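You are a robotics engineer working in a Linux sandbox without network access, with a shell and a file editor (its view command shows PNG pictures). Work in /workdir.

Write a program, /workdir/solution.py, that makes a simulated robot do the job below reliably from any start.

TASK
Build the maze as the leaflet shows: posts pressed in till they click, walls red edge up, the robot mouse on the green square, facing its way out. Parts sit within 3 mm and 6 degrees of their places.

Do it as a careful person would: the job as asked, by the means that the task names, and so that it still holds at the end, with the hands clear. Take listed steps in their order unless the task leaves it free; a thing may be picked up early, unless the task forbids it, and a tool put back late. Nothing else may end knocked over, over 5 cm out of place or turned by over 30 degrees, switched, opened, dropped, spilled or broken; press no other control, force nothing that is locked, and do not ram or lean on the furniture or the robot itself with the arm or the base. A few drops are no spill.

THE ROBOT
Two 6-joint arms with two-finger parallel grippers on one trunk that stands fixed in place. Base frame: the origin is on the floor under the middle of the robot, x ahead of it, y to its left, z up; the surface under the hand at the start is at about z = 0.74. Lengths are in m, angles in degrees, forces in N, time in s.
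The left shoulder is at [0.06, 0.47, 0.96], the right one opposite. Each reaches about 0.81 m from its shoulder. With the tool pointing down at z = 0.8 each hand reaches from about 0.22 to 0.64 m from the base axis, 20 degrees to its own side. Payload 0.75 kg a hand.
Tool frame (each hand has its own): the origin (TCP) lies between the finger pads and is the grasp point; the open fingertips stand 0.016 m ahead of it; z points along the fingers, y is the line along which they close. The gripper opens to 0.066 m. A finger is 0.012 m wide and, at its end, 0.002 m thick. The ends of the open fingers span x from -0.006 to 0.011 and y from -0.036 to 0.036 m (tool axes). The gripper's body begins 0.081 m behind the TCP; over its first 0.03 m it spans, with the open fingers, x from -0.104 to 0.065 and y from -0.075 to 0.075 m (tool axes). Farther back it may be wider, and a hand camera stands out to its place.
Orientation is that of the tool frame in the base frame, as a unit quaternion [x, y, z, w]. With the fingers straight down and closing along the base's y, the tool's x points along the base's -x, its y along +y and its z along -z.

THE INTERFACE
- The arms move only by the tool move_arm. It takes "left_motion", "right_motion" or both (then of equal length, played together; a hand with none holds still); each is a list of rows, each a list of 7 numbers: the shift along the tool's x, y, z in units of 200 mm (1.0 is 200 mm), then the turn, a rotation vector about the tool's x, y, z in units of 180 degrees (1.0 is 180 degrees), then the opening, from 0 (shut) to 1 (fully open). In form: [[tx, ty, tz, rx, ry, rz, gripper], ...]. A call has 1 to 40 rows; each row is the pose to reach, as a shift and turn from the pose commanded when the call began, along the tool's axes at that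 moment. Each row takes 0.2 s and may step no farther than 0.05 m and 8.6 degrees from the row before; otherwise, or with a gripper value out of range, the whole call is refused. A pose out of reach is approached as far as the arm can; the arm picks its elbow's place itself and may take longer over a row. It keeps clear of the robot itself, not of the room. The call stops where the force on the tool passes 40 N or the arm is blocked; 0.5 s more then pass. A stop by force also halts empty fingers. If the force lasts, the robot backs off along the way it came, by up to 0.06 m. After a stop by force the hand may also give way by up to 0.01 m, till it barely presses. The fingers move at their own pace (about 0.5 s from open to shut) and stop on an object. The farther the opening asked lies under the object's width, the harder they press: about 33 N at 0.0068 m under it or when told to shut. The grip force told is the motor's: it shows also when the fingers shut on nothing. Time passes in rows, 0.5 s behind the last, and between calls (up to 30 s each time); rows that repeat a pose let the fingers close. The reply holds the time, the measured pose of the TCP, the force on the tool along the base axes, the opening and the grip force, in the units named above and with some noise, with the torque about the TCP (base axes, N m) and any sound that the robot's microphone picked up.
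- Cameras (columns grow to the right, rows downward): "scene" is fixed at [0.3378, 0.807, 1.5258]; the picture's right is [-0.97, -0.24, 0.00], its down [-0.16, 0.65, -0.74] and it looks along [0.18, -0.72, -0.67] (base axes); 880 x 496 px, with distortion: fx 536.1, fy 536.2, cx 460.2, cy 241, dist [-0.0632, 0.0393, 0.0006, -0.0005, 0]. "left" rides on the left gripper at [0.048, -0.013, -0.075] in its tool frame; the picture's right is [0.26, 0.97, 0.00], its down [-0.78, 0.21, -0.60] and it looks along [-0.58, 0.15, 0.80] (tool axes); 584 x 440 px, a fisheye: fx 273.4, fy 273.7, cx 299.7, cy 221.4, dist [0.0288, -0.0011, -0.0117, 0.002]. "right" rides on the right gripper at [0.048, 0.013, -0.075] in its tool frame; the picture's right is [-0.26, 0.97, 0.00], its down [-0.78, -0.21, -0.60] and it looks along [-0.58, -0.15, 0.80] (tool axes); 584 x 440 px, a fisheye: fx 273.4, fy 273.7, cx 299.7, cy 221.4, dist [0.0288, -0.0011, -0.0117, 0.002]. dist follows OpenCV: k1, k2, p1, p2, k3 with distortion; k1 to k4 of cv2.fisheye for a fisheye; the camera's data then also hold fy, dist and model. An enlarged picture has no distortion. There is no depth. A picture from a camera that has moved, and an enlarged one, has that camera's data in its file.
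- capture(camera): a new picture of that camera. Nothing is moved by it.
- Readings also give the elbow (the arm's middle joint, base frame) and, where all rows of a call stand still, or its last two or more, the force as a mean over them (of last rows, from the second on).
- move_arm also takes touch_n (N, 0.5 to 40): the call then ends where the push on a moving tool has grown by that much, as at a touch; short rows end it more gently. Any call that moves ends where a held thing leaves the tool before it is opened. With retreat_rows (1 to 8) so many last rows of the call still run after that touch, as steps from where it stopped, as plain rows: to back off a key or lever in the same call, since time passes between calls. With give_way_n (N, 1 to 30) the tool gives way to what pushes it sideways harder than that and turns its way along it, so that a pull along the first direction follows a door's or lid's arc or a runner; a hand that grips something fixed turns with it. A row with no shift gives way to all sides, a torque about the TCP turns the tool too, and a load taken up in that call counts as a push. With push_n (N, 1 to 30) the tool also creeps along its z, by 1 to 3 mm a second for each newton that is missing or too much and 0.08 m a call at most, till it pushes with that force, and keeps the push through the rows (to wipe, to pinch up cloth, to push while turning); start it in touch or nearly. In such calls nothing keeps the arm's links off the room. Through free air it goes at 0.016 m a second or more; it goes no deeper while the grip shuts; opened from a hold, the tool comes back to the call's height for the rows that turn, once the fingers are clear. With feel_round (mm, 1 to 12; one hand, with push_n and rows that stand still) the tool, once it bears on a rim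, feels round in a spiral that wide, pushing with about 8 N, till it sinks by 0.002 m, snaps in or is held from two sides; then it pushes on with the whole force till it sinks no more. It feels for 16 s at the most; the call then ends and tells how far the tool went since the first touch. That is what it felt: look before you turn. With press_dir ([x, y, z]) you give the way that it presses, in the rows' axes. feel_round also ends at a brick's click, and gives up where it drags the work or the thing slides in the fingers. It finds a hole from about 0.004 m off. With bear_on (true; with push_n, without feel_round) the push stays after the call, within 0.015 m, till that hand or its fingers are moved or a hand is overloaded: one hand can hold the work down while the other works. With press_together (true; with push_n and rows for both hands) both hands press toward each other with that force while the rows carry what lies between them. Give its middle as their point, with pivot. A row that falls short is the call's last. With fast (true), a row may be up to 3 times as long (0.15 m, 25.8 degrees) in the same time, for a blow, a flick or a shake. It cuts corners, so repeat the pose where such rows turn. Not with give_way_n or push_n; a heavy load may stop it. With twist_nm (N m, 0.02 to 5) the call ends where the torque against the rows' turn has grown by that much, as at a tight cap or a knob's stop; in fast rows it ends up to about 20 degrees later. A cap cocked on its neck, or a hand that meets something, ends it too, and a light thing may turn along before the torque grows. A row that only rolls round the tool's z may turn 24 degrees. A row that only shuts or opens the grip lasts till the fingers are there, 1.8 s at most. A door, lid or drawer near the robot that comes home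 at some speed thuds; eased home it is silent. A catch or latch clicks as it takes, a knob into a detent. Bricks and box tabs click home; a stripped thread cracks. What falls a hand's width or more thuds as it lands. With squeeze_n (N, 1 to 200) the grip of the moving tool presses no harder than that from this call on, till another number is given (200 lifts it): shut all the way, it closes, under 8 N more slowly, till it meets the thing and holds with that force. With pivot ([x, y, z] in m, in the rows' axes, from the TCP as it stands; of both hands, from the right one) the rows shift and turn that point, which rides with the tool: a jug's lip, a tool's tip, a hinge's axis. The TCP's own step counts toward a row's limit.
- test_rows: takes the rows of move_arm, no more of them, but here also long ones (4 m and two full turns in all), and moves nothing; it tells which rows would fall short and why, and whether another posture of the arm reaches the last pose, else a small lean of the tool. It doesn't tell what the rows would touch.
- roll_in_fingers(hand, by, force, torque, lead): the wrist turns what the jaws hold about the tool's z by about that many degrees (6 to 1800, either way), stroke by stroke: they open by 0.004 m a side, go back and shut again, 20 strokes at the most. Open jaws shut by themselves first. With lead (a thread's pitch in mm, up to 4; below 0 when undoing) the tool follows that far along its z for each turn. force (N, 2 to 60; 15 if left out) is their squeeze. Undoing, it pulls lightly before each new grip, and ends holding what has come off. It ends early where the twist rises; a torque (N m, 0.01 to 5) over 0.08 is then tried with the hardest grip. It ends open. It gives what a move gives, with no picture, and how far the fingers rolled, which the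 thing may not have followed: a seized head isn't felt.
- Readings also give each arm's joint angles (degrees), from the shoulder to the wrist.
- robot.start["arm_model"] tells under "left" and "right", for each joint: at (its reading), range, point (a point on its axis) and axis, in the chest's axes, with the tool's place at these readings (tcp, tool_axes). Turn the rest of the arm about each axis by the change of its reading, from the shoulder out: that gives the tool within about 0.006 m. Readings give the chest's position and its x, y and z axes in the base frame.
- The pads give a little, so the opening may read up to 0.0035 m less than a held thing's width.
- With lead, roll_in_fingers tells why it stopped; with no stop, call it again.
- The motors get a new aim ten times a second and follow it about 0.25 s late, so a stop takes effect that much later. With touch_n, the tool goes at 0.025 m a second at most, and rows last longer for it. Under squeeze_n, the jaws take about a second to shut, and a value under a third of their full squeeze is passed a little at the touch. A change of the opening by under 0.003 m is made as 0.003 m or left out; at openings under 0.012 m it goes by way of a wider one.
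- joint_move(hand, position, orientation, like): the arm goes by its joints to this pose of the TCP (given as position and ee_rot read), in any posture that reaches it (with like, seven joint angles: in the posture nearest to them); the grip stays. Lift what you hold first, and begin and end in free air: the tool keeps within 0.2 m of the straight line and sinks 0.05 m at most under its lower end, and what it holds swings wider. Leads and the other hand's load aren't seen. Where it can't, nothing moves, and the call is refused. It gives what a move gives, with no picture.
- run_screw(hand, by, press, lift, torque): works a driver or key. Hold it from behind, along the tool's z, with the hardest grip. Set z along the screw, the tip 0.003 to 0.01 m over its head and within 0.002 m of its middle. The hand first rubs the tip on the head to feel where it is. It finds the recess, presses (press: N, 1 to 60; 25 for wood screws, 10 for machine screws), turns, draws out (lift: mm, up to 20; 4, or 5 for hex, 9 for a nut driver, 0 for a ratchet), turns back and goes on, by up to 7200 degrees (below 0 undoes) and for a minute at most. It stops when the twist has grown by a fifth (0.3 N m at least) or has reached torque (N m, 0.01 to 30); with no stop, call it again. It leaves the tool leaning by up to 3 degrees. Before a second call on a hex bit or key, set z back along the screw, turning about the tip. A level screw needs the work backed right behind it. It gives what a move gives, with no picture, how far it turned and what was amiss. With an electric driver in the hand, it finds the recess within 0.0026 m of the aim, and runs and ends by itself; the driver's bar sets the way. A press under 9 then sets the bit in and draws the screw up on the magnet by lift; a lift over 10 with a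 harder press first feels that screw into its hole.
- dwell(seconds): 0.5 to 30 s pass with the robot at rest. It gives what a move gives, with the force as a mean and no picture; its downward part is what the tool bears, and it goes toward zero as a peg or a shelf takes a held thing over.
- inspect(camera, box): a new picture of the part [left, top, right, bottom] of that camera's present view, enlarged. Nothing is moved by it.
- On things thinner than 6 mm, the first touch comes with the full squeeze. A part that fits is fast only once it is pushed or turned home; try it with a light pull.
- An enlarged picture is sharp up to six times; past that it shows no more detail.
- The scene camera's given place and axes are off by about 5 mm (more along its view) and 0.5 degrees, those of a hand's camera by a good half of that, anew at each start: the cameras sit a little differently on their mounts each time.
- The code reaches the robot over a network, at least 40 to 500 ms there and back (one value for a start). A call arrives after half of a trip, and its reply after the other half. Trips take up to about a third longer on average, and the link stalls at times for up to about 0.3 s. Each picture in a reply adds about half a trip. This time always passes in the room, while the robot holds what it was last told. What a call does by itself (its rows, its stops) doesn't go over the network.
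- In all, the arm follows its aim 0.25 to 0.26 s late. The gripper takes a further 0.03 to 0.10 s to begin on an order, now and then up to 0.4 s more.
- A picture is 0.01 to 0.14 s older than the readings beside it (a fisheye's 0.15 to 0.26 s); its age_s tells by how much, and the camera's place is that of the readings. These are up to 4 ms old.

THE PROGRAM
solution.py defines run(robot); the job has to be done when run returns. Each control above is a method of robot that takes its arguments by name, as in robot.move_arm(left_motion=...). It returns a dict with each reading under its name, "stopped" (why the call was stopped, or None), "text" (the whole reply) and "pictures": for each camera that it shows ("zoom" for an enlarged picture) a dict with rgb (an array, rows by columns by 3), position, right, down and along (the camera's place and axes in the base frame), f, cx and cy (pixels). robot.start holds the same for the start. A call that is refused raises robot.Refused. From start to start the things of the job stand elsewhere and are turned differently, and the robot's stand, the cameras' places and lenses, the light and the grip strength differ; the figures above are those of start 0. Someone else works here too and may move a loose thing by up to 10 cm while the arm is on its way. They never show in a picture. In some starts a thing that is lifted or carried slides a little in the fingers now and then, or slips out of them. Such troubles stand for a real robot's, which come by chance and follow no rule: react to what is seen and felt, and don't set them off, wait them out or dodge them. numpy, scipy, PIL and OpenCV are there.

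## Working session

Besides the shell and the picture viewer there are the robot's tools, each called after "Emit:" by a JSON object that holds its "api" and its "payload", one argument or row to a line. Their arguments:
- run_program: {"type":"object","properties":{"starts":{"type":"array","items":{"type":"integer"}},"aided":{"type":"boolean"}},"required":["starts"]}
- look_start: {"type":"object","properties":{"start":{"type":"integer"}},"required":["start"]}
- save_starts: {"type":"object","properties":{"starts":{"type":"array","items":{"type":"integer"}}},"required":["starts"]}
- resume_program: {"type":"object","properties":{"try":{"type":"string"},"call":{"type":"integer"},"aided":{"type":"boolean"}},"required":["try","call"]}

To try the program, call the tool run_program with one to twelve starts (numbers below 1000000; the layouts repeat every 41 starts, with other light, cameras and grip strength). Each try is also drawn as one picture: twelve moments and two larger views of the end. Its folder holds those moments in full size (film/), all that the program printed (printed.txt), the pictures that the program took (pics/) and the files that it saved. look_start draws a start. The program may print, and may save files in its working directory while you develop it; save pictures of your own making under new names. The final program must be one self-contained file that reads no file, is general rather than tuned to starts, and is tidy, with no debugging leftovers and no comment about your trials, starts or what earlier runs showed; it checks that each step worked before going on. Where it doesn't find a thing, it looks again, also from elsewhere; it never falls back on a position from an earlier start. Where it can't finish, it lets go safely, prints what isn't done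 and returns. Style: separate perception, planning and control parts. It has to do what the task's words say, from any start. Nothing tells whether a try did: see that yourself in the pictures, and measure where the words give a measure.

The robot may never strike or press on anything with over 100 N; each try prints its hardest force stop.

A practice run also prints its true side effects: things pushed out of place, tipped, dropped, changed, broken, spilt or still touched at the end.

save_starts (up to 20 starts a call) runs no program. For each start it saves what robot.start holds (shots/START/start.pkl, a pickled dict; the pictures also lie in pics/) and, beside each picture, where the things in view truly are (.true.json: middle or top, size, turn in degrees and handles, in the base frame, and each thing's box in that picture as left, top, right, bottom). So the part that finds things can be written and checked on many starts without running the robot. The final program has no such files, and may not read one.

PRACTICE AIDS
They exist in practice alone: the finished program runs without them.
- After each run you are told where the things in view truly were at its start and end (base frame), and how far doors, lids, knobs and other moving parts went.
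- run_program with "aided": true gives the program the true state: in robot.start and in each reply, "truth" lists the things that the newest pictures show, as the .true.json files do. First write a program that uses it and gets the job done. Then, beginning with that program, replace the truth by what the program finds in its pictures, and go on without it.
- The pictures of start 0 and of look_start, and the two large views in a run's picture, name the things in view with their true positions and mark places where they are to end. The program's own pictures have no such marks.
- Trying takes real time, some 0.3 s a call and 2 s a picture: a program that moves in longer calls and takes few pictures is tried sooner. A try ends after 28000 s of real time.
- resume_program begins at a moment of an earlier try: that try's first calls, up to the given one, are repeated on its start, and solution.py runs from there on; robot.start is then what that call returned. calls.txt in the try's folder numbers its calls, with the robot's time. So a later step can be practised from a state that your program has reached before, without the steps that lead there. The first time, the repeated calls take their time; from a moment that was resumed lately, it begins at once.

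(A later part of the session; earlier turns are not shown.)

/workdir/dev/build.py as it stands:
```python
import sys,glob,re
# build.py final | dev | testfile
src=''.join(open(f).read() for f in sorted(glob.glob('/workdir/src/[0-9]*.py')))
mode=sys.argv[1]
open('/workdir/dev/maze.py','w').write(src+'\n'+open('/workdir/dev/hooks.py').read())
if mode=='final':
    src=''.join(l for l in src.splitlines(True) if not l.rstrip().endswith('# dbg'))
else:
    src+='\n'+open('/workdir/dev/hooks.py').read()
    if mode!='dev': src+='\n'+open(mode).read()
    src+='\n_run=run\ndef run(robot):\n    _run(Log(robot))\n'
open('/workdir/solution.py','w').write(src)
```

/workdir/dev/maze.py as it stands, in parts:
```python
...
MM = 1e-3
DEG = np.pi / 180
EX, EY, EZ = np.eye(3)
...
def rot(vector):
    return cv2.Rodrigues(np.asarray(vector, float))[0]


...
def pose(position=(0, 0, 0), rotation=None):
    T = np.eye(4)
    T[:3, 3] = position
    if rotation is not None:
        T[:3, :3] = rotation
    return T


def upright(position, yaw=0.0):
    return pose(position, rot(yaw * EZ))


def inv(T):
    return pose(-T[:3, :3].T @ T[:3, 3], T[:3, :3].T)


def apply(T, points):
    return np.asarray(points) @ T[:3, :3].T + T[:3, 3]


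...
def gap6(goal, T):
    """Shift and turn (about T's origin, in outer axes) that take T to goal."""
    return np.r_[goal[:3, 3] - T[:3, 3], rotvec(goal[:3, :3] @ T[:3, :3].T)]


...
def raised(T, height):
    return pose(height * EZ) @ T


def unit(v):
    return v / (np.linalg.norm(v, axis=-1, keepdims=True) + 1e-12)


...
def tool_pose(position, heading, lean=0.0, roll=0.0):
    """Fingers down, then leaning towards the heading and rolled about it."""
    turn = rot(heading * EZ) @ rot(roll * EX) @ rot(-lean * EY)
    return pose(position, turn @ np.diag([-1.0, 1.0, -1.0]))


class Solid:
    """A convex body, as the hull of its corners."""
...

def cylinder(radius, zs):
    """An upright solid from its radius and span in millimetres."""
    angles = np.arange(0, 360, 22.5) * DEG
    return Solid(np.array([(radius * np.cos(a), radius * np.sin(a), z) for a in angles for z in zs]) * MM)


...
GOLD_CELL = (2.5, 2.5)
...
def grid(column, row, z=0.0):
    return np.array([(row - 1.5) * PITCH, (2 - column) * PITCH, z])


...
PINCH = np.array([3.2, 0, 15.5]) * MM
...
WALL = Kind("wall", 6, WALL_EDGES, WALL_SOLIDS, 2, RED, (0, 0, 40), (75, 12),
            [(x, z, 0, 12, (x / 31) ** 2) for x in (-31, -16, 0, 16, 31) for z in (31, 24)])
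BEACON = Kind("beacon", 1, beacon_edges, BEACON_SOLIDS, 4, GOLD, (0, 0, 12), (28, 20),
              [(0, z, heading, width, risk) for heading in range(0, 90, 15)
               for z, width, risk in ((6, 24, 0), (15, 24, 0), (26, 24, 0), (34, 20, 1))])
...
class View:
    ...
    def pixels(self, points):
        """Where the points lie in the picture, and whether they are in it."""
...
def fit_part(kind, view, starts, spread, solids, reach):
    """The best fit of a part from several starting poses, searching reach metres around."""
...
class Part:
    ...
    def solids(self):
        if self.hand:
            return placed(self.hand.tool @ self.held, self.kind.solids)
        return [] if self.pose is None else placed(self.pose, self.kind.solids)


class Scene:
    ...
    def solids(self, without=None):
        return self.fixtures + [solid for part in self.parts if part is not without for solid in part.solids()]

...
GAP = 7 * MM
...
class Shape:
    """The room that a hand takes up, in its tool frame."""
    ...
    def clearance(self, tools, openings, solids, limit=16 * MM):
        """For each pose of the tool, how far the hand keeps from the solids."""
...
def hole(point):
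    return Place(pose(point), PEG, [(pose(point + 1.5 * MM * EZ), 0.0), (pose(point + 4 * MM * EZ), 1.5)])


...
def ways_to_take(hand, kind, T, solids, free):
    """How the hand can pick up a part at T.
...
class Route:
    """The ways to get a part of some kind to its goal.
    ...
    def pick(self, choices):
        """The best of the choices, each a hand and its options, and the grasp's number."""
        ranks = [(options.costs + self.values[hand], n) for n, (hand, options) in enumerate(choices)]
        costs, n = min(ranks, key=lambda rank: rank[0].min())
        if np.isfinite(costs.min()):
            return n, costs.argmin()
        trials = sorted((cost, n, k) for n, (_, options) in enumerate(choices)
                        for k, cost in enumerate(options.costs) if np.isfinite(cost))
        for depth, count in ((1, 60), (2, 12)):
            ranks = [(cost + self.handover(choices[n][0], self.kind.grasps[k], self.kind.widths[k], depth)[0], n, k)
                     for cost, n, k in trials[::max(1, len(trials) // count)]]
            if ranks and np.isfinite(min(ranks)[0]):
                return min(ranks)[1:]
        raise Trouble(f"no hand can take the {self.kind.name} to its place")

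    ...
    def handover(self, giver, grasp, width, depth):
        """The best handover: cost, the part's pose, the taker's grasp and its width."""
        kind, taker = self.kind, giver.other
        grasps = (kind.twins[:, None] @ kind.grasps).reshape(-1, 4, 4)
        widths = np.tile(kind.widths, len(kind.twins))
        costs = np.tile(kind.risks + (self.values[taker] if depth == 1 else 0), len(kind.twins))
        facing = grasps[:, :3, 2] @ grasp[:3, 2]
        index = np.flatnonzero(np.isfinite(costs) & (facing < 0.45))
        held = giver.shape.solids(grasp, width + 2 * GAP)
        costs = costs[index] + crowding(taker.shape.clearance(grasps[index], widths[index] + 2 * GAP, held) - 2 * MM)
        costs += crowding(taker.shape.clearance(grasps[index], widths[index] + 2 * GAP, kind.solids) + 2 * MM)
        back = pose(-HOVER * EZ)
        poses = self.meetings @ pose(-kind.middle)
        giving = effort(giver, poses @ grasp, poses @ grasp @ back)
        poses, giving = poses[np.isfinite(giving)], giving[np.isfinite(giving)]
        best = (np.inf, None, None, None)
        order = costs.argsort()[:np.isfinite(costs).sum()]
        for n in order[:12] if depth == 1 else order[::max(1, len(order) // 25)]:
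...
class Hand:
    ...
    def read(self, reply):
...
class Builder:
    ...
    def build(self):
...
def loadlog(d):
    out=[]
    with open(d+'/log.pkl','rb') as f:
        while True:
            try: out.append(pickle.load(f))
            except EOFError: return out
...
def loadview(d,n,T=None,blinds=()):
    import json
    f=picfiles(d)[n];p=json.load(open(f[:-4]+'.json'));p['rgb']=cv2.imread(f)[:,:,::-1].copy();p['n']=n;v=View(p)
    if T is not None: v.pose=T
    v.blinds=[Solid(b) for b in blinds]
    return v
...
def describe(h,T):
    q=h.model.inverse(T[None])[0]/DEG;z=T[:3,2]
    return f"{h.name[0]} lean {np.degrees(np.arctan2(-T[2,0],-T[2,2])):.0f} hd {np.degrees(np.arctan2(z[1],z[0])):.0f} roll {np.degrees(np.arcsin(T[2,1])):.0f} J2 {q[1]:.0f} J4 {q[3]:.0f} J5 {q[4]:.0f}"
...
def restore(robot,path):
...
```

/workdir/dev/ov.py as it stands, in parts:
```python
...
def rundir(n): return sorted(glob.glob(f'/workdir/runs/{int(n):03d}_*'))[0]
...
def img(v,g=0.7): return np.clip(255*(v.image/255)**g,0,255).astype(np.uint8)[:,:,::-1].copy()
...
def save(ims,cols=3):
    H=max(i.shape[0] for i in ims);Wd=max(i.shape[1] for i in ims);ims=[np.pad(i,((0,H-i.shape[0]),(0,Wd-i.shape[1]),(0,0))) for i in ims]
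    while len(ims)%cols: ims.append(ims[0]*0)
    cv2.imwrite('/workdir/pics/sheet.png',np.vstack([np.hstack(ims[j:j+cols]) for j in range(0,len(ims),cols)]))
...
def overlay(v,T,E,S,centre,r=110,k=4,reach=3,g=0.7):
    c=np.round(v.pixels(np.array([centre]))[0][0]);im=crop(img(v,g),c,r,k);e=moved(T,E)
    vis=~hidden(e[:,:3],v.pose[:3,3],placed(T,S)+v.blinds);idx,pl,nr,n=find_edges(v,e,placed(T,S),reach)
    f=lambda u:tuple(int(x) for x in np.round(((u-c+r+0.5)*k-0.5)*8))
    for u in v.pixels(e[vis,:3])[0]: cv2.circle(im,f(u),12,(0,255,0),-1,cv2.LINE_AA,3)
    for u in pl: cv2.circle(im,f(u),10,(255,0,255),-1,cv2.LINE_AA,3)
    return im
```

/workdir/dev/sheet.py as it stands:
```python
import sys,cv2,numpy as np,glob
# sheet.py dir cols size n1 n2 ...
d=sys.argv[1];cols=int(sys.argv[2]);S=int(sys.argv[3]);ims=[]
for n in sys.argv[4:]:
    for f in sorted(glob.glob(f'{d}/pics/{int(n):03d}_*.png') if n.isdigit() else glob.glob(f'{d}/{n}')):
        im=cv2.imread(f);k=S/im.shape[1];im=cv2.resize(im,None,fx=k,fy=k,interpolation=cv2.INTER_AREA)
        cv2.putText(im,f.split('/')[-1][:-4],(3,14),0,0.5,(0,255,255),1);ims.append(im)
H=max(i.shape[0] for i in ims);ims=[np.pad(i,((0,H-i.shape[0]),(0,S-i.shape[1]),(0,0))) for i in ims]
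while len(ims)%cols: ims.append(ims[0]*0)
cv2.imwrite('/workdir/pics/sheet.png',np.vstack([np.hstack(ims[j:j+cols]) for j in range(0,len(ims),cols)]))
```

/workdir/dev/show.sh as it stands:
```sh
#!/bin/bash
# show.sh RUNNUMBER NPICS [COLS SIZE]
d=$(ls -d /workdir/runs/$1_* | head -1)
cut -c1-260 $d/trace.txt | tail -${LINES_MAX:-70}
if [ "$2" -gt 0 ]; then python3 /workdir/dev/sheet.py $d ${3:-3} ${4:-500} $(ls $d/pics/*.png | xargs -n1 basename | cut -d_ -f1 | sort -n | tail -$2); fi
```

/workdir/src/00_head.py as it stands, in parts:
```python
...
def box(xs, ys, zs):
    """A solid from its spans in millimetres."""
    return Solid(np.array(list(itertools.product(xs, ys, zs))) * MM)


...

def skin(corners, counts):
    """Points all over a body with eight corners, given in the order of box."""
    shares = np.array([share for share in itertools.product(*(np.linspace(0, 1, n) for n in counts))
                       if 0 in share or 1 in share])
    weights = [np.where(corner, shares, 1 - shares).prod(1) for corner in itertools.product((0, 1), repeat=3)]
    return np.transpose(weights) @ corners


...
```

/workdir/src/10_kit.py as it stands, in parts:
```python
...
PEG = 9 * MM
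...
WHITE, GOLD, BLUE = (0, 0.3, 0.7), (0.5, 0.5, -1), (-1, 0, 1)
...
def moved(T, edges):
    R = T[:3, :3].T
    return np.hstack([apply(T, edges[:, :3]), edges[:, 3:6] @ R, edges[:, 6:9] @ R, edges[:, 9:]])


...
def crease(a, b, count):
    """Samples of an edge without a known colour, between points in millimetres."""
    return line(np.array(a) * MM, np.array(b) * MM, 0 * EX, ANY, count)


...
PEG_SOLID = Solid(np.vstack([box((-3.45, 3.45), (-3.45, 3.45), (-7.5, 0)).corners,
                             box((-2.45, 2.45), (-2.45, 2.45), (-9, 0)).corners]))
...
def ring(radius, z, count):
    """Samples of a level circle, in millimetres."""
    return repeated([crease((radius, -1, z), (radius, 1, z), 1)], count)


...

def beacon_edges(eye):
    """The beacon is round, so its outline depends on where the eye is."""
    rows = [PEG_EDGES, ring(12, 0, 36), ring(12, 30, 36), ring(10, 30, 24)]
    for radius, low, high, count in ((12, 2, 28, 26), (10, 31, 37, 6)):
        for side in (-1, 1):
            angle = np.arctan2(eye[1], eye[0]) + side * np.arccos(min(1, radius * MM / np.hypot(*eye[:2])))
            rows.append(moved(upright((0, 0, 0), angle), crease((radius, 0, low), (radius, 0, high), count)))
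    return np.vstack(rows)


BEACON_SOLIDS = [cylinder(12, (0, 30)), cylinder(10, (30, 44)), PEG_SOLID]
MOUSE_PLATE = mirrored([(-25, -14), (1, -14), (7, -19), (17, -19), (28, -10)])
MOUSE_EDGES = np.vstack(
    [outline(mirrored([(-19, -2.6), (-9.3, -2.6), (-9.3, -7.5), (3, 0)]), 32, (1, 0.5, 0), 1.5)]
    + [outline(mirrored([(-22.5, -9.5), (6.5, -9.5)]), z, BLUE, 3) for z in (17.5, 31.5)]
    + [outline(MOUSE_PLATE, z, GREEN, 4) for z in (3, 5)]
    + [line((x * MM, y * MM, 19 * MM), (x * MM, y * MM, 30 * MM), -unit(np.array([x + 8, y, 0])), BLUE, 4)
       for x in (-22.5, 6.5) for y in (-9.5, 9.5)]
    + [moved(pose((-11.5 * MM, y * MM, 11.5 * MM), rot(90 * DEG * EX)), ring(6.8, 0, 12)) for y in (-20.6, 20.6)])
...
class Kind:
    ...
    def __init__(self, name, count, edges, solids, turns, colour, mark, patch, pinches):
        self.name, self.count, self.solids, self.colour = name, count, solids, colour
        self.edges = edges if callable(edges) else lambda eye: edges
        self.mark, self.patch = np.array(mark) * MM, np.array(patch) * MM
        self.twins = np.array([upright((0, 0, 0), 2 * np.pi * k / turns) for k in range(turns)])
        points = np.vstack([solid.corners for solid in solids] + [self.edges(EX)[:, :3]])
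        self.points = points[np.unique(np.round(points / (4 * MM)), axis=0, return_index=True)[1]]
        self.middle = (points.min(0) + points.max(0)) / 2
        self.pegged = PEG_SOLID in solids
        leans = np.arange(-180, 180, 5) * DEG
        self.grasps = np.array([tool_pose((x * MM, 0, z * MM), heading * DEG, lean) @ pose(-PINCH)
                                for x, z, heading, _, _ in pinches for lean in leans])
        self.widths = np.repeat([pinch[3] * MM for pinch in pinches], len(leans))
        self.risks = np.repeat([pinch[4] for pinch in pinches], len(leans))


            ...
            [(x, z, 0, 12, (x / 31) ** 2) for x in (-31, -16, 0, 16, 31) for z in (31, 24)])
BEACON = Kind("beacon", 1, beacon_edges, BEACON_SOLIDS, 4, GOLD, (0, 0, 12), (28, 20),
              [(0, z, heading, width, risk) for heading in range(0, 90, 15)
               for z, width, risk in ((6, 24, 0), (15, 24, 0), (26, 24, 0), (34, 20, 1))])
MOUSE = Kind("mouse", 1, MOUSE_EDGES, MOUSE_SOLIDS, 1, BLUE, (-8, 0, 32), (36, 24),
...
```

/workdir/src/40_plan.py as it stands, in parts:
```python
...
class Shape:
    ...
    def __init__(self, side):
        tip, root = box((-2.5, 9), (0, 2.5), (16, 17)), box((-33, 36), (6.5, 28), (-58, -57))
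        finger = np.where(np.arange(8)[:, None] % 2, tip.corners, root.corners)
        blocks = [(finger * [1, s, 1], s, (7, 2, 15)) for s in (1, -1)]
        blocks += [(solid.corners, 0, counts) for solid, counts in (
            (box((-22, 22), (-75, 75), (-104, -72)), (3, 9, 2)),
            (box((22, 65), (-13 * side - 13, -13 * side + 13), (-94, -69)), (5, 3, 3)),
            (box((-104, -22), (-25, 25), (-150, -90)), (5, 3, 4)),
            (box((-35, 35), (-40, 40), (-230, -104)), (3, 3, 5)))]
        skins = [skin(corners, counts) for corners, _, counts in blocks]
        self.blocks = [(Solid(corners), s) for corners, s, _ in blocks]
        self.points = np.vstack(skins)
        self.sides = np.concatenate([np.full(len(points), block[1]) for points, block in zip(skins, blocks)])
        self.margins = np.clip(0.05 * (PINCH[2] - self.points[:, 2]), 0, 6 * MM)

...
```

```bash
cd /workdir && cat runs/043_start0/trace.txt | cut -c1-200; cat > dev/t9.py <<'E'
exec(open('/workdir/dev/ov.py').read())
d=rundir(43);ims=[]
for x in loadlog(d):
    if x[0]=='keep' and x[1]=='shape':
        vd,T,w=x[2];v=loadview(d,-2+len(ims),vd['pose']);im=img(v,0.5)
        for s in Shape(1).solids(T,w):
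            uv=v.pixels(s.corners)[0];cv2.polylines(im,[cv2.convexHull(np.round(uv).astype(np.int32))],True,(0,255,0),1)
        ims.append(im)
save(ims,2)
E
python3 dev/t9.py; ls runs/043_start0/pics | tail -5
```

```text
[2 p1] [  31.73   35.75  114.06 -129.03   73.9   107.78] [0. 0. 0. 0. 0. 0.]
[4 p2] [  34.2    32.15  107.03 -105.72   64.47  167.  ] [-0.    0.   -0.   -0.14 -0.29 -0.15]
835_scene.png
837_zoom.json
837_zoom.png
839_zoom.json
839_zoom.png
```

View /workdir/pics/sheet.png

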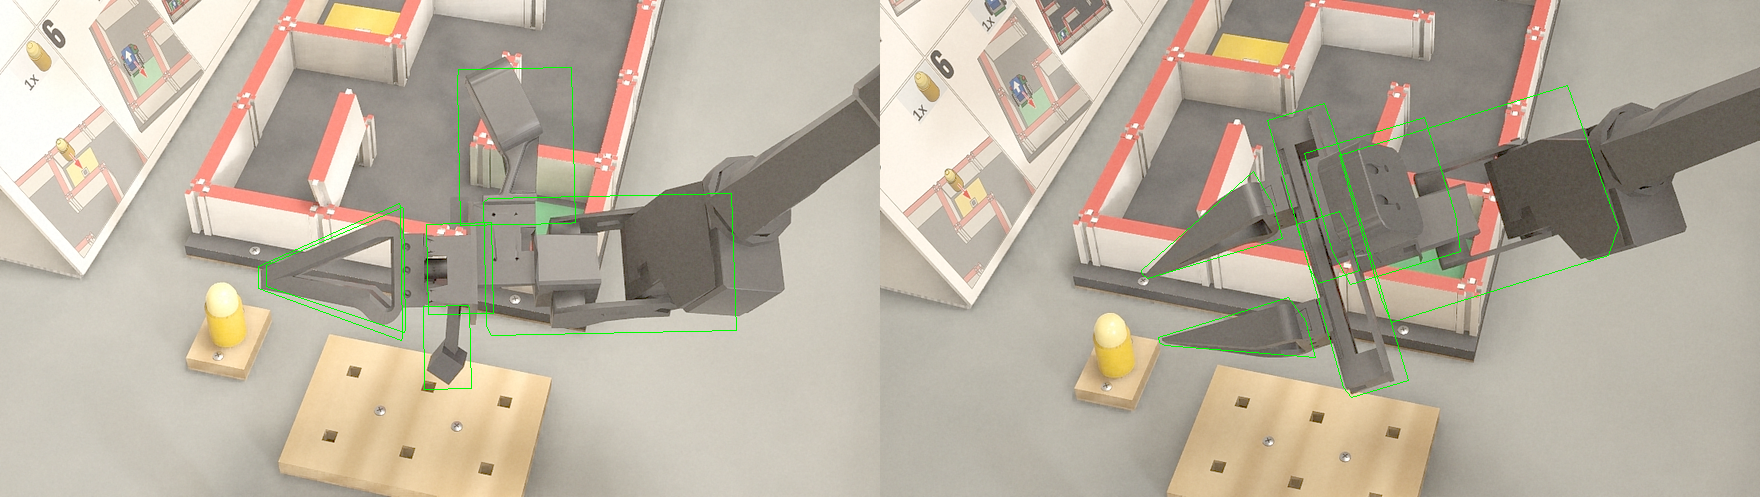

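```bash
cd /workdir && cat > dev/p3.py <<'E'
from maze import *
import time
b=restore(None,'/workdir/runs/042_start0/state_771.pkl')
L,R=b.hands
part=[p for p in b.scene.parts if p.kind is BEACON][0]
goal=hole(grid(*GOLD_CELL));solids=b.scene.solids(part)
for zl in (6,15):
 for ll in (20,30,40,50,60,-20,-30,-40,-50):
  s=''
  g=tool_pose((0,0,zl*MM),0 if ll>0 else np.pi,ll*DEG)@pose(-PINCH)
  held=L.shape.solids(g,38*MM)
  for hd in range(0,360,15):
    T=tool_pose((0,0,34*MM),hd*DEG,40*DEG)@pose(-PINCH)
    s+=f'{R.shape.clearance(T[None],34*MM,held)[0]/MM:4.0f}'
  print(zl,ll,s)
o=ways_to_take(L,BEACON,part.pose,solids,False)
for z in (6,15):
  print(z,[ (describe(L,o.tools[k])[2:16],round(o.costs[k],1)) for k in np.argsort(o.costs)[:np.isfinite(o.costs).sum()] if abs(apply(BEACON.grasps[k],PINCH)[2]-z*MM)<1e-4 and abs(o.tools[k][2,2])<0.7][:30])
E
cd dev && python3 p3.py
```

```text
6 20  -38 -36 -41 -31 -29 -22 -25 -25 -28 -25 -22 -26 -30 -26 -22 -25 -28 -25 -25 -22 -29 -31 -41 -36
6 30  -34 -37 -36 -36 -28 -28 -28 -28 -29 -29 -29 -29 -29 -29 -29 -29 -29 -28 -28 -28 -28 -36 -36 -37
6 40  -31 -32 -34 -35 -29 -25 -26 -22 -17 -17 -16 -10  -9 -10 -16 -17 -17 -22 -26 -25 -29 -35 -34 -32
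6 50  -31 -33 -31 -35 -21 -15 -13  -7  -3  -0   2   2   4   2   2  -0  -3  -7 -13 -15 -21 -35 -31 -33
6 60  -28 -28 -28 -30 -24 -13  -6  -2   1   3   3   5   9   5   3   3   1  -2  -6 -13 -24 -30 -28 -28
6 -20  -40 -37 -38 -35 -26 -20 -20 -19 -15  -9 -11  -9  -6  -9 -11  -9 -15 -19 -20 -20 -26 -35 -38 -37
6 -30  -29 -31 -33 -40 -31 -22 -15 -10 -10  -9  -6  -3  -1  -3  -6  -9 -10 -10 -15 -22 -31 -40 -33 -31
6 -40  -30 -32 -32 -41 -24 -23 -10 -11  -6  -3  -1   1   2   1  -1  -3  -6 -11 -12 -23 -24 -41 -32 -32
6 -50  -27 -31 -30 -31 -18 -12  -9  -6  -2  -0   2   2   5   2   2  -0  -2  -6 -12 -15 -18 -31 -30 -31
15 20  -32 -36 -38 -31 -25 -24 -29 -25 -25 -25 -25 -26 -28 -26 -25 -25 -25 -25 -29 -24 -25 -31 -38 -36
15 30  -39 -40 -36 -31 -29 -29 -29 -29 -29 -29 -30 -30 -30 -30 -30 -29 -29 -29 -29 -29 -29 -31 -36 -40
15 40  -31 -34 -33 -34 -34 -25 -29 -23 -23 -23 -16 -15 -15 -15 -16 -23 -23 -23 -29 -25 -34 -34 -33 -34
15 50  -35 -39 -32 -35 -19 -20 -10  -9  -7  -4  -1   0   1   0  -1  -4  -7  -9 -10 -20 -19 -35 -32 -39
15 60  -23 -25 -28 -30 -22 -13  -7  -5  -3  -1   1   1   3   1   1  -1  -3  -5  -7 -13 -22 -30 -28 -25
15 -20  -37 -37 -38 -32 -25 -18 -18 -17 -17 -10 -11  -9  -5  -9 -11 -10 -17 -17 -18 -18 -25 -32 -38 -37
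15 -30  -32 -35 -31 -36 -26 -19 -19 -13 -10 -10  -7  -4  -2  -4  -7 -10 -10 -13 -19 -19 -26 -36 -31 -35
15 -40  -25 -28 -32 -36 -28 -20 -10  -9  -8  -5  -2  -1  -0  -1  -2  -5  -8  -9 -11 -20 -28 -36 -32 -28
15 -50  -28 -32 -31 -35 -17 -13 -10  -7  -5  -3  -1   0   1   0  -1  -3  -5  -7 -12 -14 -17 -35 -31 -32
6 []
15 [('lean 50 hd 12 ', np.float64(0.8)), ('lean 50 hd -63', np.float64(0.8)), ('lean 50 hd -48', np.float64(0.9)), ('lean 55 hd 12 ', np.float64(1.1)), ('lean 55 hd -48', np.float64(1.1)), ('lean 55 hd -63', np.float64(1.5)), ('lean 55 hd -3 ', np.float64(3.4)), ('lean 50 hd -3 ', np.float64(3.7)), ('lean 55 hd -33', np.float64(3.8))]
```

```bash
cd /workdir && python3 - <<'E'
import re
p='src/40_plan.py';s=open(p).read()
a=s.index("        tip, root = box(");b=s.index("        skins = [skin")
s=s[:a]+'''        tip, root = box((-2.5, 9), (0, 2.5), (16, 17)), box((-33, 35), (6.5, 28), (-58, -57))
        finger = np.where(np.arange(8)[:, None] % 2, tip.corners, root.corners)
        blocks = [(finger * [1, s, 1], s, (7, 2, 15)) for s in (1, -1)]
        blocks += [(slab(profile, ys), 0, counts) for profile, ys, counts in (
            ([(-22, -104), (-22, -72), (22, -104), (22, -72)], (-75, 75), (3, 9, 2)),
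            ([(42, -82), (55, -69), (54, -94), (66, -81)], (-13 * side - 11, -13 * side + 11), (3, 3, 3)),
            ([(-111, -114), (-99, -91), (-50, -146), (-36, -122)], (-24, 24), (6, 4, 3)),
            ([(-35, -230), (-35, -104), (35, -230), (35, -104)], (-40, 40), (3, 3, 5)))]
'''+s[b:]
open(p,'w').write(s)
p='src/00_head.py';s=open(p).read()
s=s.replace('''def skin(corners''','''def slab(profile, ys):
    """Eight corners in the order of box, from four pairs of x and z and a span of y."""
    return np.array([(x, y, z) for pair in (profile[:2], profile[2:]) for y in ys for x, z in pair]) * MM


def skin(corners''')
open(p,'w').write(s)
p='src/10_kit.py';s=open(p).read()
s=s.replace("((6, 24, 0), (15, 24, 0), (26, 24, 0), (34, 20, 1))","((8, 24, 0), (15, 24, 0), (26, 24, 0), (34, 20, 1))")
open(p,'w').write(s)
E
python3 dev/build.py dev; cd dev; sed -i 's/for zl in (6,15)/for zl in (8,15)/; s/for z in (6,15)/for z in (8,15)/; s/(20,30,40,50,60,-20,-30,-40,-50)/(45,50,55,60,65,-40,-45)/' p3.py; python3 p3.py
```

```text
8 45  -40 -37 -37 -34 -21 -20 -10  -9  -6  -7  -4  -4  -4  -4  -4  -7  -6  -9 -10 -20 -21 -34 -37 -37
8 50  -29 -33 -32 -35 -18 -14 -11  -7  -4  -3   1   2   3   2   1  -3  -4  -7 -11 -14 -18 -35 -32 -33
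8 55  -23 -27 -26 -25 -15 -10  -9  -6  -2  -0   2   3   5   3   2  -0  -2  -6  -9 -10 -15 -25 -26 -27
8 60  -19 -21 -19 -18 -12 -10  -6  -3  -0   1   2   4   7   4   2   1  -0  -3  -6 -10 -12 -18 -19 -19
8 65  -18 -20 -16 -19 -11 -10  -4  -1   2   4   3   6  10   6   3   4   2  -1  -4 -10 -11 -19 -16 -16
8 -40  -29 -30 -32 -40 -24 -21 -10 -11  -6  -3  -1   0   1   0  -1  -3  -6 -11 -10 -21 -24 -40 -32 -30
8 -45  -38 -39 -37 -35 -19 -17 -10  -8  -5  -2   0   1   2   1   0  -2  -5  -8 -10 -17 -19 -35 -37 -39
15 45  -35 -32 -32 -39 -21 -20 -13 -11 -12 -10  -9  -9  -6  -9  -9 -10 -12 -11 -13 -20 -21 -39 -32 -32
15 50  -35 -39 -32 -35 -19 -20 -10  -8  -7  -5  -2   0   1   0  -2  -5  -7  -8 -10 -20 -19 -35 -32 -39
15 55  -21 -27 -27 -31 -13 -11  -9  -6  -5  -2  -0   0   1   0  -0  -2  -5  -6  -9 -11 -13 -31 -27 -27
15 60  -17 -20 -20 -20 -17 -10  -7  -5  -2  -1   1   1   3   1   1  -1  -2  -5  -7 -10 -17 -18 -20 -20
15 65  -17 -20 -20 -20 -16 -11  -7  -4  -3  -1   2   2   5   2   2  -1  -3  -4  -7 -11 -16 -19 -18 -20
15 -40  -25 -28 -32 -36 -28 -20 -10  -9  -7  -5  -2  -1   0  -1  -2  -5  -7  -9 -10 -20 -28 -36 -32 -28
15 -45  -40 -38 -32 -33 -19 -20 -10  -9  -6  -3  -2   0   1   0  -2  -3  -6  -9 -10 -20 -19 -33 -32 -38
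8 [('lean 50 hd 12 ', np.float64(2.7)), ('lean 50 hd -63', np.float64(2.8)), ('lean 50 hd -48', np.float64(2.8)), ('lean 55 hd -48', np.float64(3.3)), ('lean 55 hd -63', np.float64(3.4)), ('lean 55 hd -78', np.float64(5.3)), ('lean 55 hd -3 ', np.float64(5.5)), ('lean 50 hd -3 ', np.float64(5.5)), ('lean 55 hd -33', np.float64(5.9)), ('lean 60 hd -78', np.float64(7.0))]
15 [('lean 50 hd 12 ', np.float64(0.8)), ('lean 50 hd -63', np.float64(0.8)), ('lean 50 hd -48', np.float64(0.9)), ('lean 55 hd 12 ', np.float64(1.1)), ('lean 55 hd -48', np.float64(1.1)), ('lean 55 hd -63', np.float64(1.2)), ('lean 60 hd -48', np.float64(2.1)), ('lean 60 hd -63', np.float64(2.3)), ('lean 55 hd -3 ', np.float64(3.4)), ('lean 50 hd -3 ', np.float64(3.7)), ('lean 60 hd -3 ', np.float64(3.7)), ('lean 55 hd -33', np.float64(3.8)), ('lean 60 hd -33', np.float64(4.0)), ('lean 60 hd -78', np.float64(4.9))]
```

```bash
cd /workdir && python3 - <<'E'
p='src/40_plan.py';s=open(p).read()
s=s.replace("widths[index] + 2 * GAP, held) - 2 * MM)","widths[index] + 2 * GAP, held))")
s=s.replace("for depth, count in ((1, 60), (2, 12)):","for depth, count in ((1, 400), (2, 12)):")
open(p,'w').write(s)
E
cat > dev/e14.py <<'E'
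def run(robot):
    b=restore(robot,'/workdir/runs/042_start0/state_771.pkl')
    for p in b.scene.parts:
        if p.kind is WALL and np.linalg.norm(p.pose[:2,3]-[.045,.135])<.01: p.pose=raised(p.pose,.033)
    b.build()
E
python3 dev/build.py dev/e14.py; cat > dev/p3.py <<'E'
from maze import *
import time
b=restore(None,'/workdir/runs/042_start0/state_771.pkl')
L,R=b.hands
part=[p for p in b.scene.parts if p.kind is BEACON][0]
goal=hole(grid(*GOLD_CELL));solids=b.scene.solids(part)
r=Route(b.hands,BEACON,goal,[],b.meetings,solids)
o=ways_to_take(L,BEACON,part.pose,solids,False)
t0=time.time();n,k=r.pick([(L,o)]);print(time.time()-t0)
c,T,g,w=r.handover(L,BEACON.grasps[k],BEACON.widths[k],1)
print(describe(L,o.tools[k]),apply(BEACON.grasps[k],PINCH)/MM,round(o.costs[k],1),round(c,1),'' if T is None else (describe(L,T@BEACON.grasps[k]),describe(R,T@g),T[:3,2],describe(R,g)))
E
cd dev && python3 p3.py
```

```text
1.3023548126220703
l lean 60 hd -48 roll 0 J2 52 J4 104 J5 38 [ 0.  0. 15.] 2.1 15.4 ('l lean 37 hd -125 roll -35 J2 53 J4 51 J5 80', 'r lean 63 hd 108 roll 35 J2 46 J4 81 J5 65', array([ 0.54, -0.37,  0.75]), 'r lean 40 hd -135 roll 0 J2 nan J4 -179 J5 140')
```

Emit:
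{"api": "resume_program", "payload": {
  "try": "042_start0",
  "call": 771,
  "aided": true
}}

```text
start 0: the program crashed; ended at 869 s after 25 calls; force stops 0; side effects: maze beacon is still touched; picture: runs/044_start0/film.png
truly, at the start (base frame, m): maze wall middle [0.344, -0.26, 0.76], turned -89.0 degrees; maze wall middle [0.395, -0.229, 0.76], turned -70.0 degrees; maze wall middle [0.472, -0.284, 0.76], turned -82.0 degrees; maze wall middle [0.537, -0.32, 0.76], turned -111.0 degrees; maze wall middle [0.61, -0.316, 0.76], turned -99.0 degrees; maze wall middle [0.704, -0.334, 0.76], turned -105.0 degrees; goal beacon middle [0.645, 0.265, 0.77], turned 90.0 degrees; robot mouse middle [0.603, 0.413, 0.756], turned -50.0 degrees; maze post middle [0.455, 0.325, 0.768], turned -90.0 degrees; maze post middle [0.505, 0.325, 0.768], turned -90.0 degrees; maze post middle [0.555, 0.325, 0.768], turned -90.0 degrees; maze post middle [0.455, 0.275, 0.768], turned -90.0 degrees; maze post middle [0.505, 0.275, 0.768], turned -90.0 degrees; maze post middle [0.555, 0.275, 0.768], turned -90.0 degrees
truly, at the end (base frame, m): maze wall middle [0.605, -0.045, 0.772], turned -90.0 degrees; maze wall middle [0.65, 0.0, 0.772], turned 0.0 degrees; maze wall middle [0.47, 0.09, 0.772], turned 0.0 degrees; maze wall middle [0.606, 0.137, 0.805], turned -90.0 degrees; maze wall middle [0.515, 0.045, 0.772], turned -90.0 degrees; maze wall middle [0.56, -0.09, 0.772], turned -180.0 degrees; goal beacon middle [0.4, 0.001, 0.854], turned 47.0 degrees; robot mouse middle [0.603, 0.413, 0.756], turned -50.0 degrees; maze post middle [0.515, 0.0, 0.768], turned 180.0 degrees; maze post middle [0.515, 0.09, 0.768], turned -91.0 degrees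; maze post middle [0.605, 0.09, 0.768], turned -2.0 degrees; maze post middle [0.605, 0.0, 0.768], turned 179.0 degrees; maze post middle [0.515, -0.09, 0.768], turned 87.0 degrees; maze post middle [0.605, -0.09, 0.768], turned 90.0 degrees; leaflet middle [0.85, 0.022, 0.873], turned -93.0 degrees
Traceback (most recent call last):
  File "solution.py", line 1790, in run
    _run(Log(robot))
    ~~~~^^^^^^^^^^^^
  File "solution.py", line 1786, in run
    b.build()
    ~~~~~~~^^
  File "solution.py", line 1674, in build
    self.install(kind, goal)
    ~~~~~~~~~~~~^^^^^^^^^^^^
  File "solution.py", line 1654, in install
    raise Trouble("no way")
<run_path>.Trouble: no way
```

```bash
cd /workdir && dev/show.sh 044 6 3 500; cat runs/044_start0/printed.txt | tail -8
```

```text
[0 p0] == TAKE beacon [ 86.91 266.49   0.  ] l lean 60 hd -48 roll 0 J2 52 J4 104 J5 38 [ 0.  0. 15.] skew 0.00 cost 2.08
[3 p1] locate beacon 111 118 [ 85.73 265.83   0.25] moved [-1.18 -0.66  0.25  0.09 -0.39 -0.51] TRUE d [-0.6 -0.8  0.3] dyaw 3.5 tilt 0/0.4
[3 p1]    from [-8.31  0.16 52.84]
[4 p1]    down 24.92 [-5.92  0.86 24.81]
[5 p1]    down 10.96 [-3.05  0.71 11.01]
[6 p1]    down 3.98 [-0.4   0.79  3.86]
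[7 p1]    down 0.49 [ 0.04  0.82 -0.3 ]
[8 p1]    down 0.00 [ 0.25  0.92 -0.18]
[9 p1] clasp 22.30 24.00 [-7.56  1.58  4.84] [ 0.12 -0.81  0.39]
[10 p1]    draw [-0.02  0.16  6.28] [ 1.   0.8 -5.9]
[11 p1]    draw [ 1.09  0.14 14.95] [ 1.  -1.4 -6.6]
[13 p2] examine 70 98 slip [0.5  0.6  1.12 0.32 0.71 0.37] board 149 215 [-0.34 -0.65  0.1 ] at [ 89.12 263.95  54.86] TRUE d [-0.4  0.2  0.6] dyaw 3.8 tilt 1/1.0
[13 p2] CHECKPOINT taken 784
[13 p2] == HANDOVER 15.23 l lean 37 hd -124 roll -35 J2 53 J4 52 J5 79 r lean 63 hd 108 roll 35 J2 46 J4 81 J5 65
[15 p3] examine 70 96 slip [-0.03 -0.15 -0.16 -0.2  -0.73  0.12] board 51 62 [ 0.97  0.98 -0.43] at [-170.99    6.06   88.77] TRUE d [0.5 0.3 1. ] dyaw 3.3 tilt 41/40.8
[17 p4] locate beacon 110 120 [-170.38    6.81   88.78] moved [ 0.61  0.74  0.01  1.81  0.17 -0.87] TRUE d [-0.1  0.1  0.2] dyaw 3.9 tilt 41/42.0
[17 p4]    miss [ -8.89 -12.88   6.48]
[18 p4]    miss [ 0.71 -0.83  0.41]
[18 p4]    miss [ -6.23 -10.86   4.96]
[19 p4]    miss [-0.08 -1.86 -0.02]
[19 p4]    miss [ -6.65 -11.     4.18]
[20 p4]    miss [-0.23 -0.65 -0.19]
[21 p4] clasp 18.40 20.00 [-9.09 -7.12  2.97] [0.86 0.61 0.02]
[25 p5] examine 90 103 slip [-0.27  0.27  1.   -0.16 -1.79  0.14] board 122 141 [ 0.02 -0.28 -0.15] at [-169.57    7.44   88.92] TRUE d [0.1 0.4 0. ] dyaw 4.0 tilt 41/41.8
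    b.build()
    ~~~~~~~^^
  File "solution.py", line 1674, in build
    self.install(kind, goal)
    ~~~~~~~~~~~~^^^^^^^^^^^^
  File "solution.py", line 1654, in install
    raise Trouble("no way")
<run_path>.Trouble: no way
```

View /workdir/pics/sheet.png

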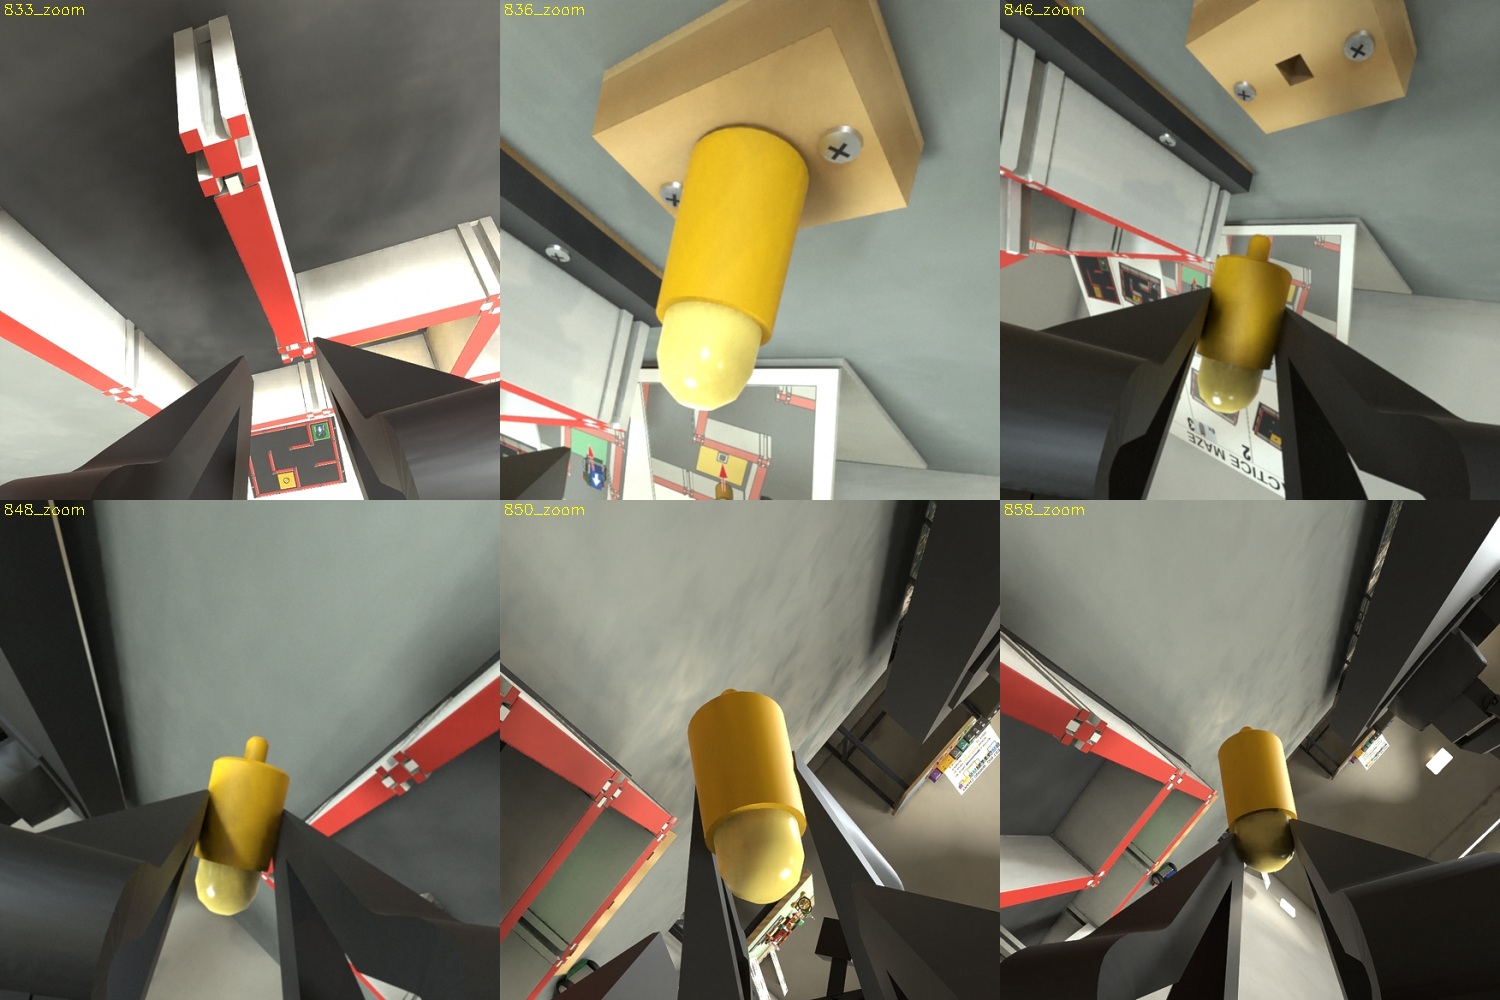

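```bash
cd /workdir && python3 - <<'E'
p='src/10_kit.py';s=open(p).read()
a=s.index("def beacon_edges");b=s.index("MOUSE_PLATE =")
s=s[:a]+'''def beacon_edges(eye):
    """The beacon is round, so its outline depends on where the eye is."""
    rows = [ring(12, 0, 36), ring(12, 30, 36), ring(10, 30, 24)]
    for radius, low, high, count in ((3.45, -5.5, -1, 5), (12, 2, 28, 26), (10, 31, 36, 5)):
        for side in (-1, 1):
            angle = np.arctan2(eye[1], eye[0]) + side * np.arccos(min(1, radius * MM / np.hypot(*eye[:2])))
            rows.append(moved(upright((0, 0, 0), angle), crease((radius, 0, low), (radius, 0, high), count)))
    for radius, z, count in ((3.45, -5.5, 14), (9.8, 36, 24)):
        ray = unit(eye - z * MM * EZ)
        facing = rot(unit(np.cross(EZ, ray)) * np.arccos(ray[2]))
        circle = moved(pose(z * MM * EZ, facing), ring(radius, 0, count))
        rows.append(circle[(circle[:, 2] - z * MM) * z > 0])
    return np.vstack(rows)


BEACON_SOLIDS = [cylinder(12, (0, 30)), cylinder(3.3, (-7, 0)),
                 Solid(np.vstack([cylinder(r, [z]).corners for r, z in ((9.8, 30), (9.6, 37), (7, 42.5), (2, 45.5))]))]
'''+s[b:]
s=s.replace('''def cylinder''','''def cylinder''')
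s=s.replace("self.pegged = PEG_SOLID in solids","self.pegged = points[:, 2].min() < -PEG / 2")
s=s.replace('''BEACON_SOLIDS, 4, GOLD, (0, 0, 12), (28, 20),
              [(0, z, heading, width, risk) for heading in range(0, 90, 15)
               for z, width, risk in ((8, 24, 0), (15, 24, 0), (26, 24, 0), (34, 20, 1))])''','''BEACON_SOLIDS, 24, GOLD, (0, 0, 12), (28, 20),
              [(0, z, 0, 24, 0) for z in (8, 12, 16, 26)] + [(0, 34, 0, 20, 1)])''')
s=s.replace("np.vstack([cylinder(r, [z]).corners for r, z in ((9.8, 30), (9.6, 37), (7, 42.5), (2, 45.5))]))]","np.vstack([cylinder(r, (30, z)).corners for r, z in ((9.6, 37), (7, 42.5), (2, 45.5))]))]")
open(p,'w').write(s)
E
python3 dev/build.py dev/e14.py; cd dev && python3 p3.py && cat > t9.py <<'E'
exec(open('/workdir/dev/ov.py').read())
d=rundir(44);ims=[];k=0
recs=[x for x in loadlog(d) if x[0]=='keep' and x[1] in('held','locate')]
for i,x in enumerate(recs):
    vd,name,T0,T=x[2];v=loadview(d,i-len(recs),vd['pose'],vd['blinds'])
    f=fit_part(BEACON,v,[T],np.repeat([3*MM,3*DEG],3),[],2*MM);print(f.agree,f.seen,gap6(f.pose,T)[:3]/MM);T=f.pose
    ims.append(overlay(v,T,BEACON.edges(apply(inv(T),v.pose[:3,3])),BEACON.solids,apply(T,BEACON.middle),r=230 if x[1]=='held' and 0 else 150,k=2))
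save(ims,3)
E
python3 t9.py
```

```text
0.9999406337738037
l lean 55 hd -48 roll 0 J2 52 J4 93 J5 35 [ 0.  0. 12.] 1.2 15.4 ('l lean 47 hd -107 roll -11 J2 43 J4 58 J5 58', 'r lean 48 hd 94 roll 11 J2 34 J4 63 J5 42', array([ 0.18, -0.16,  0.97]), 'r lean 40 hd 180 roll 0 J2 nan J4 143 J5 140')
111 133 [ 0.45 -0.38  0.81]
78 96 [ 0.38 -0.37  0.37]
82 97 [ 0.13 -0.57  0.06]
108 129 [ 0.06 -0.26  0.12]
97 106 [ 0.02 -0.02  0.04]
```

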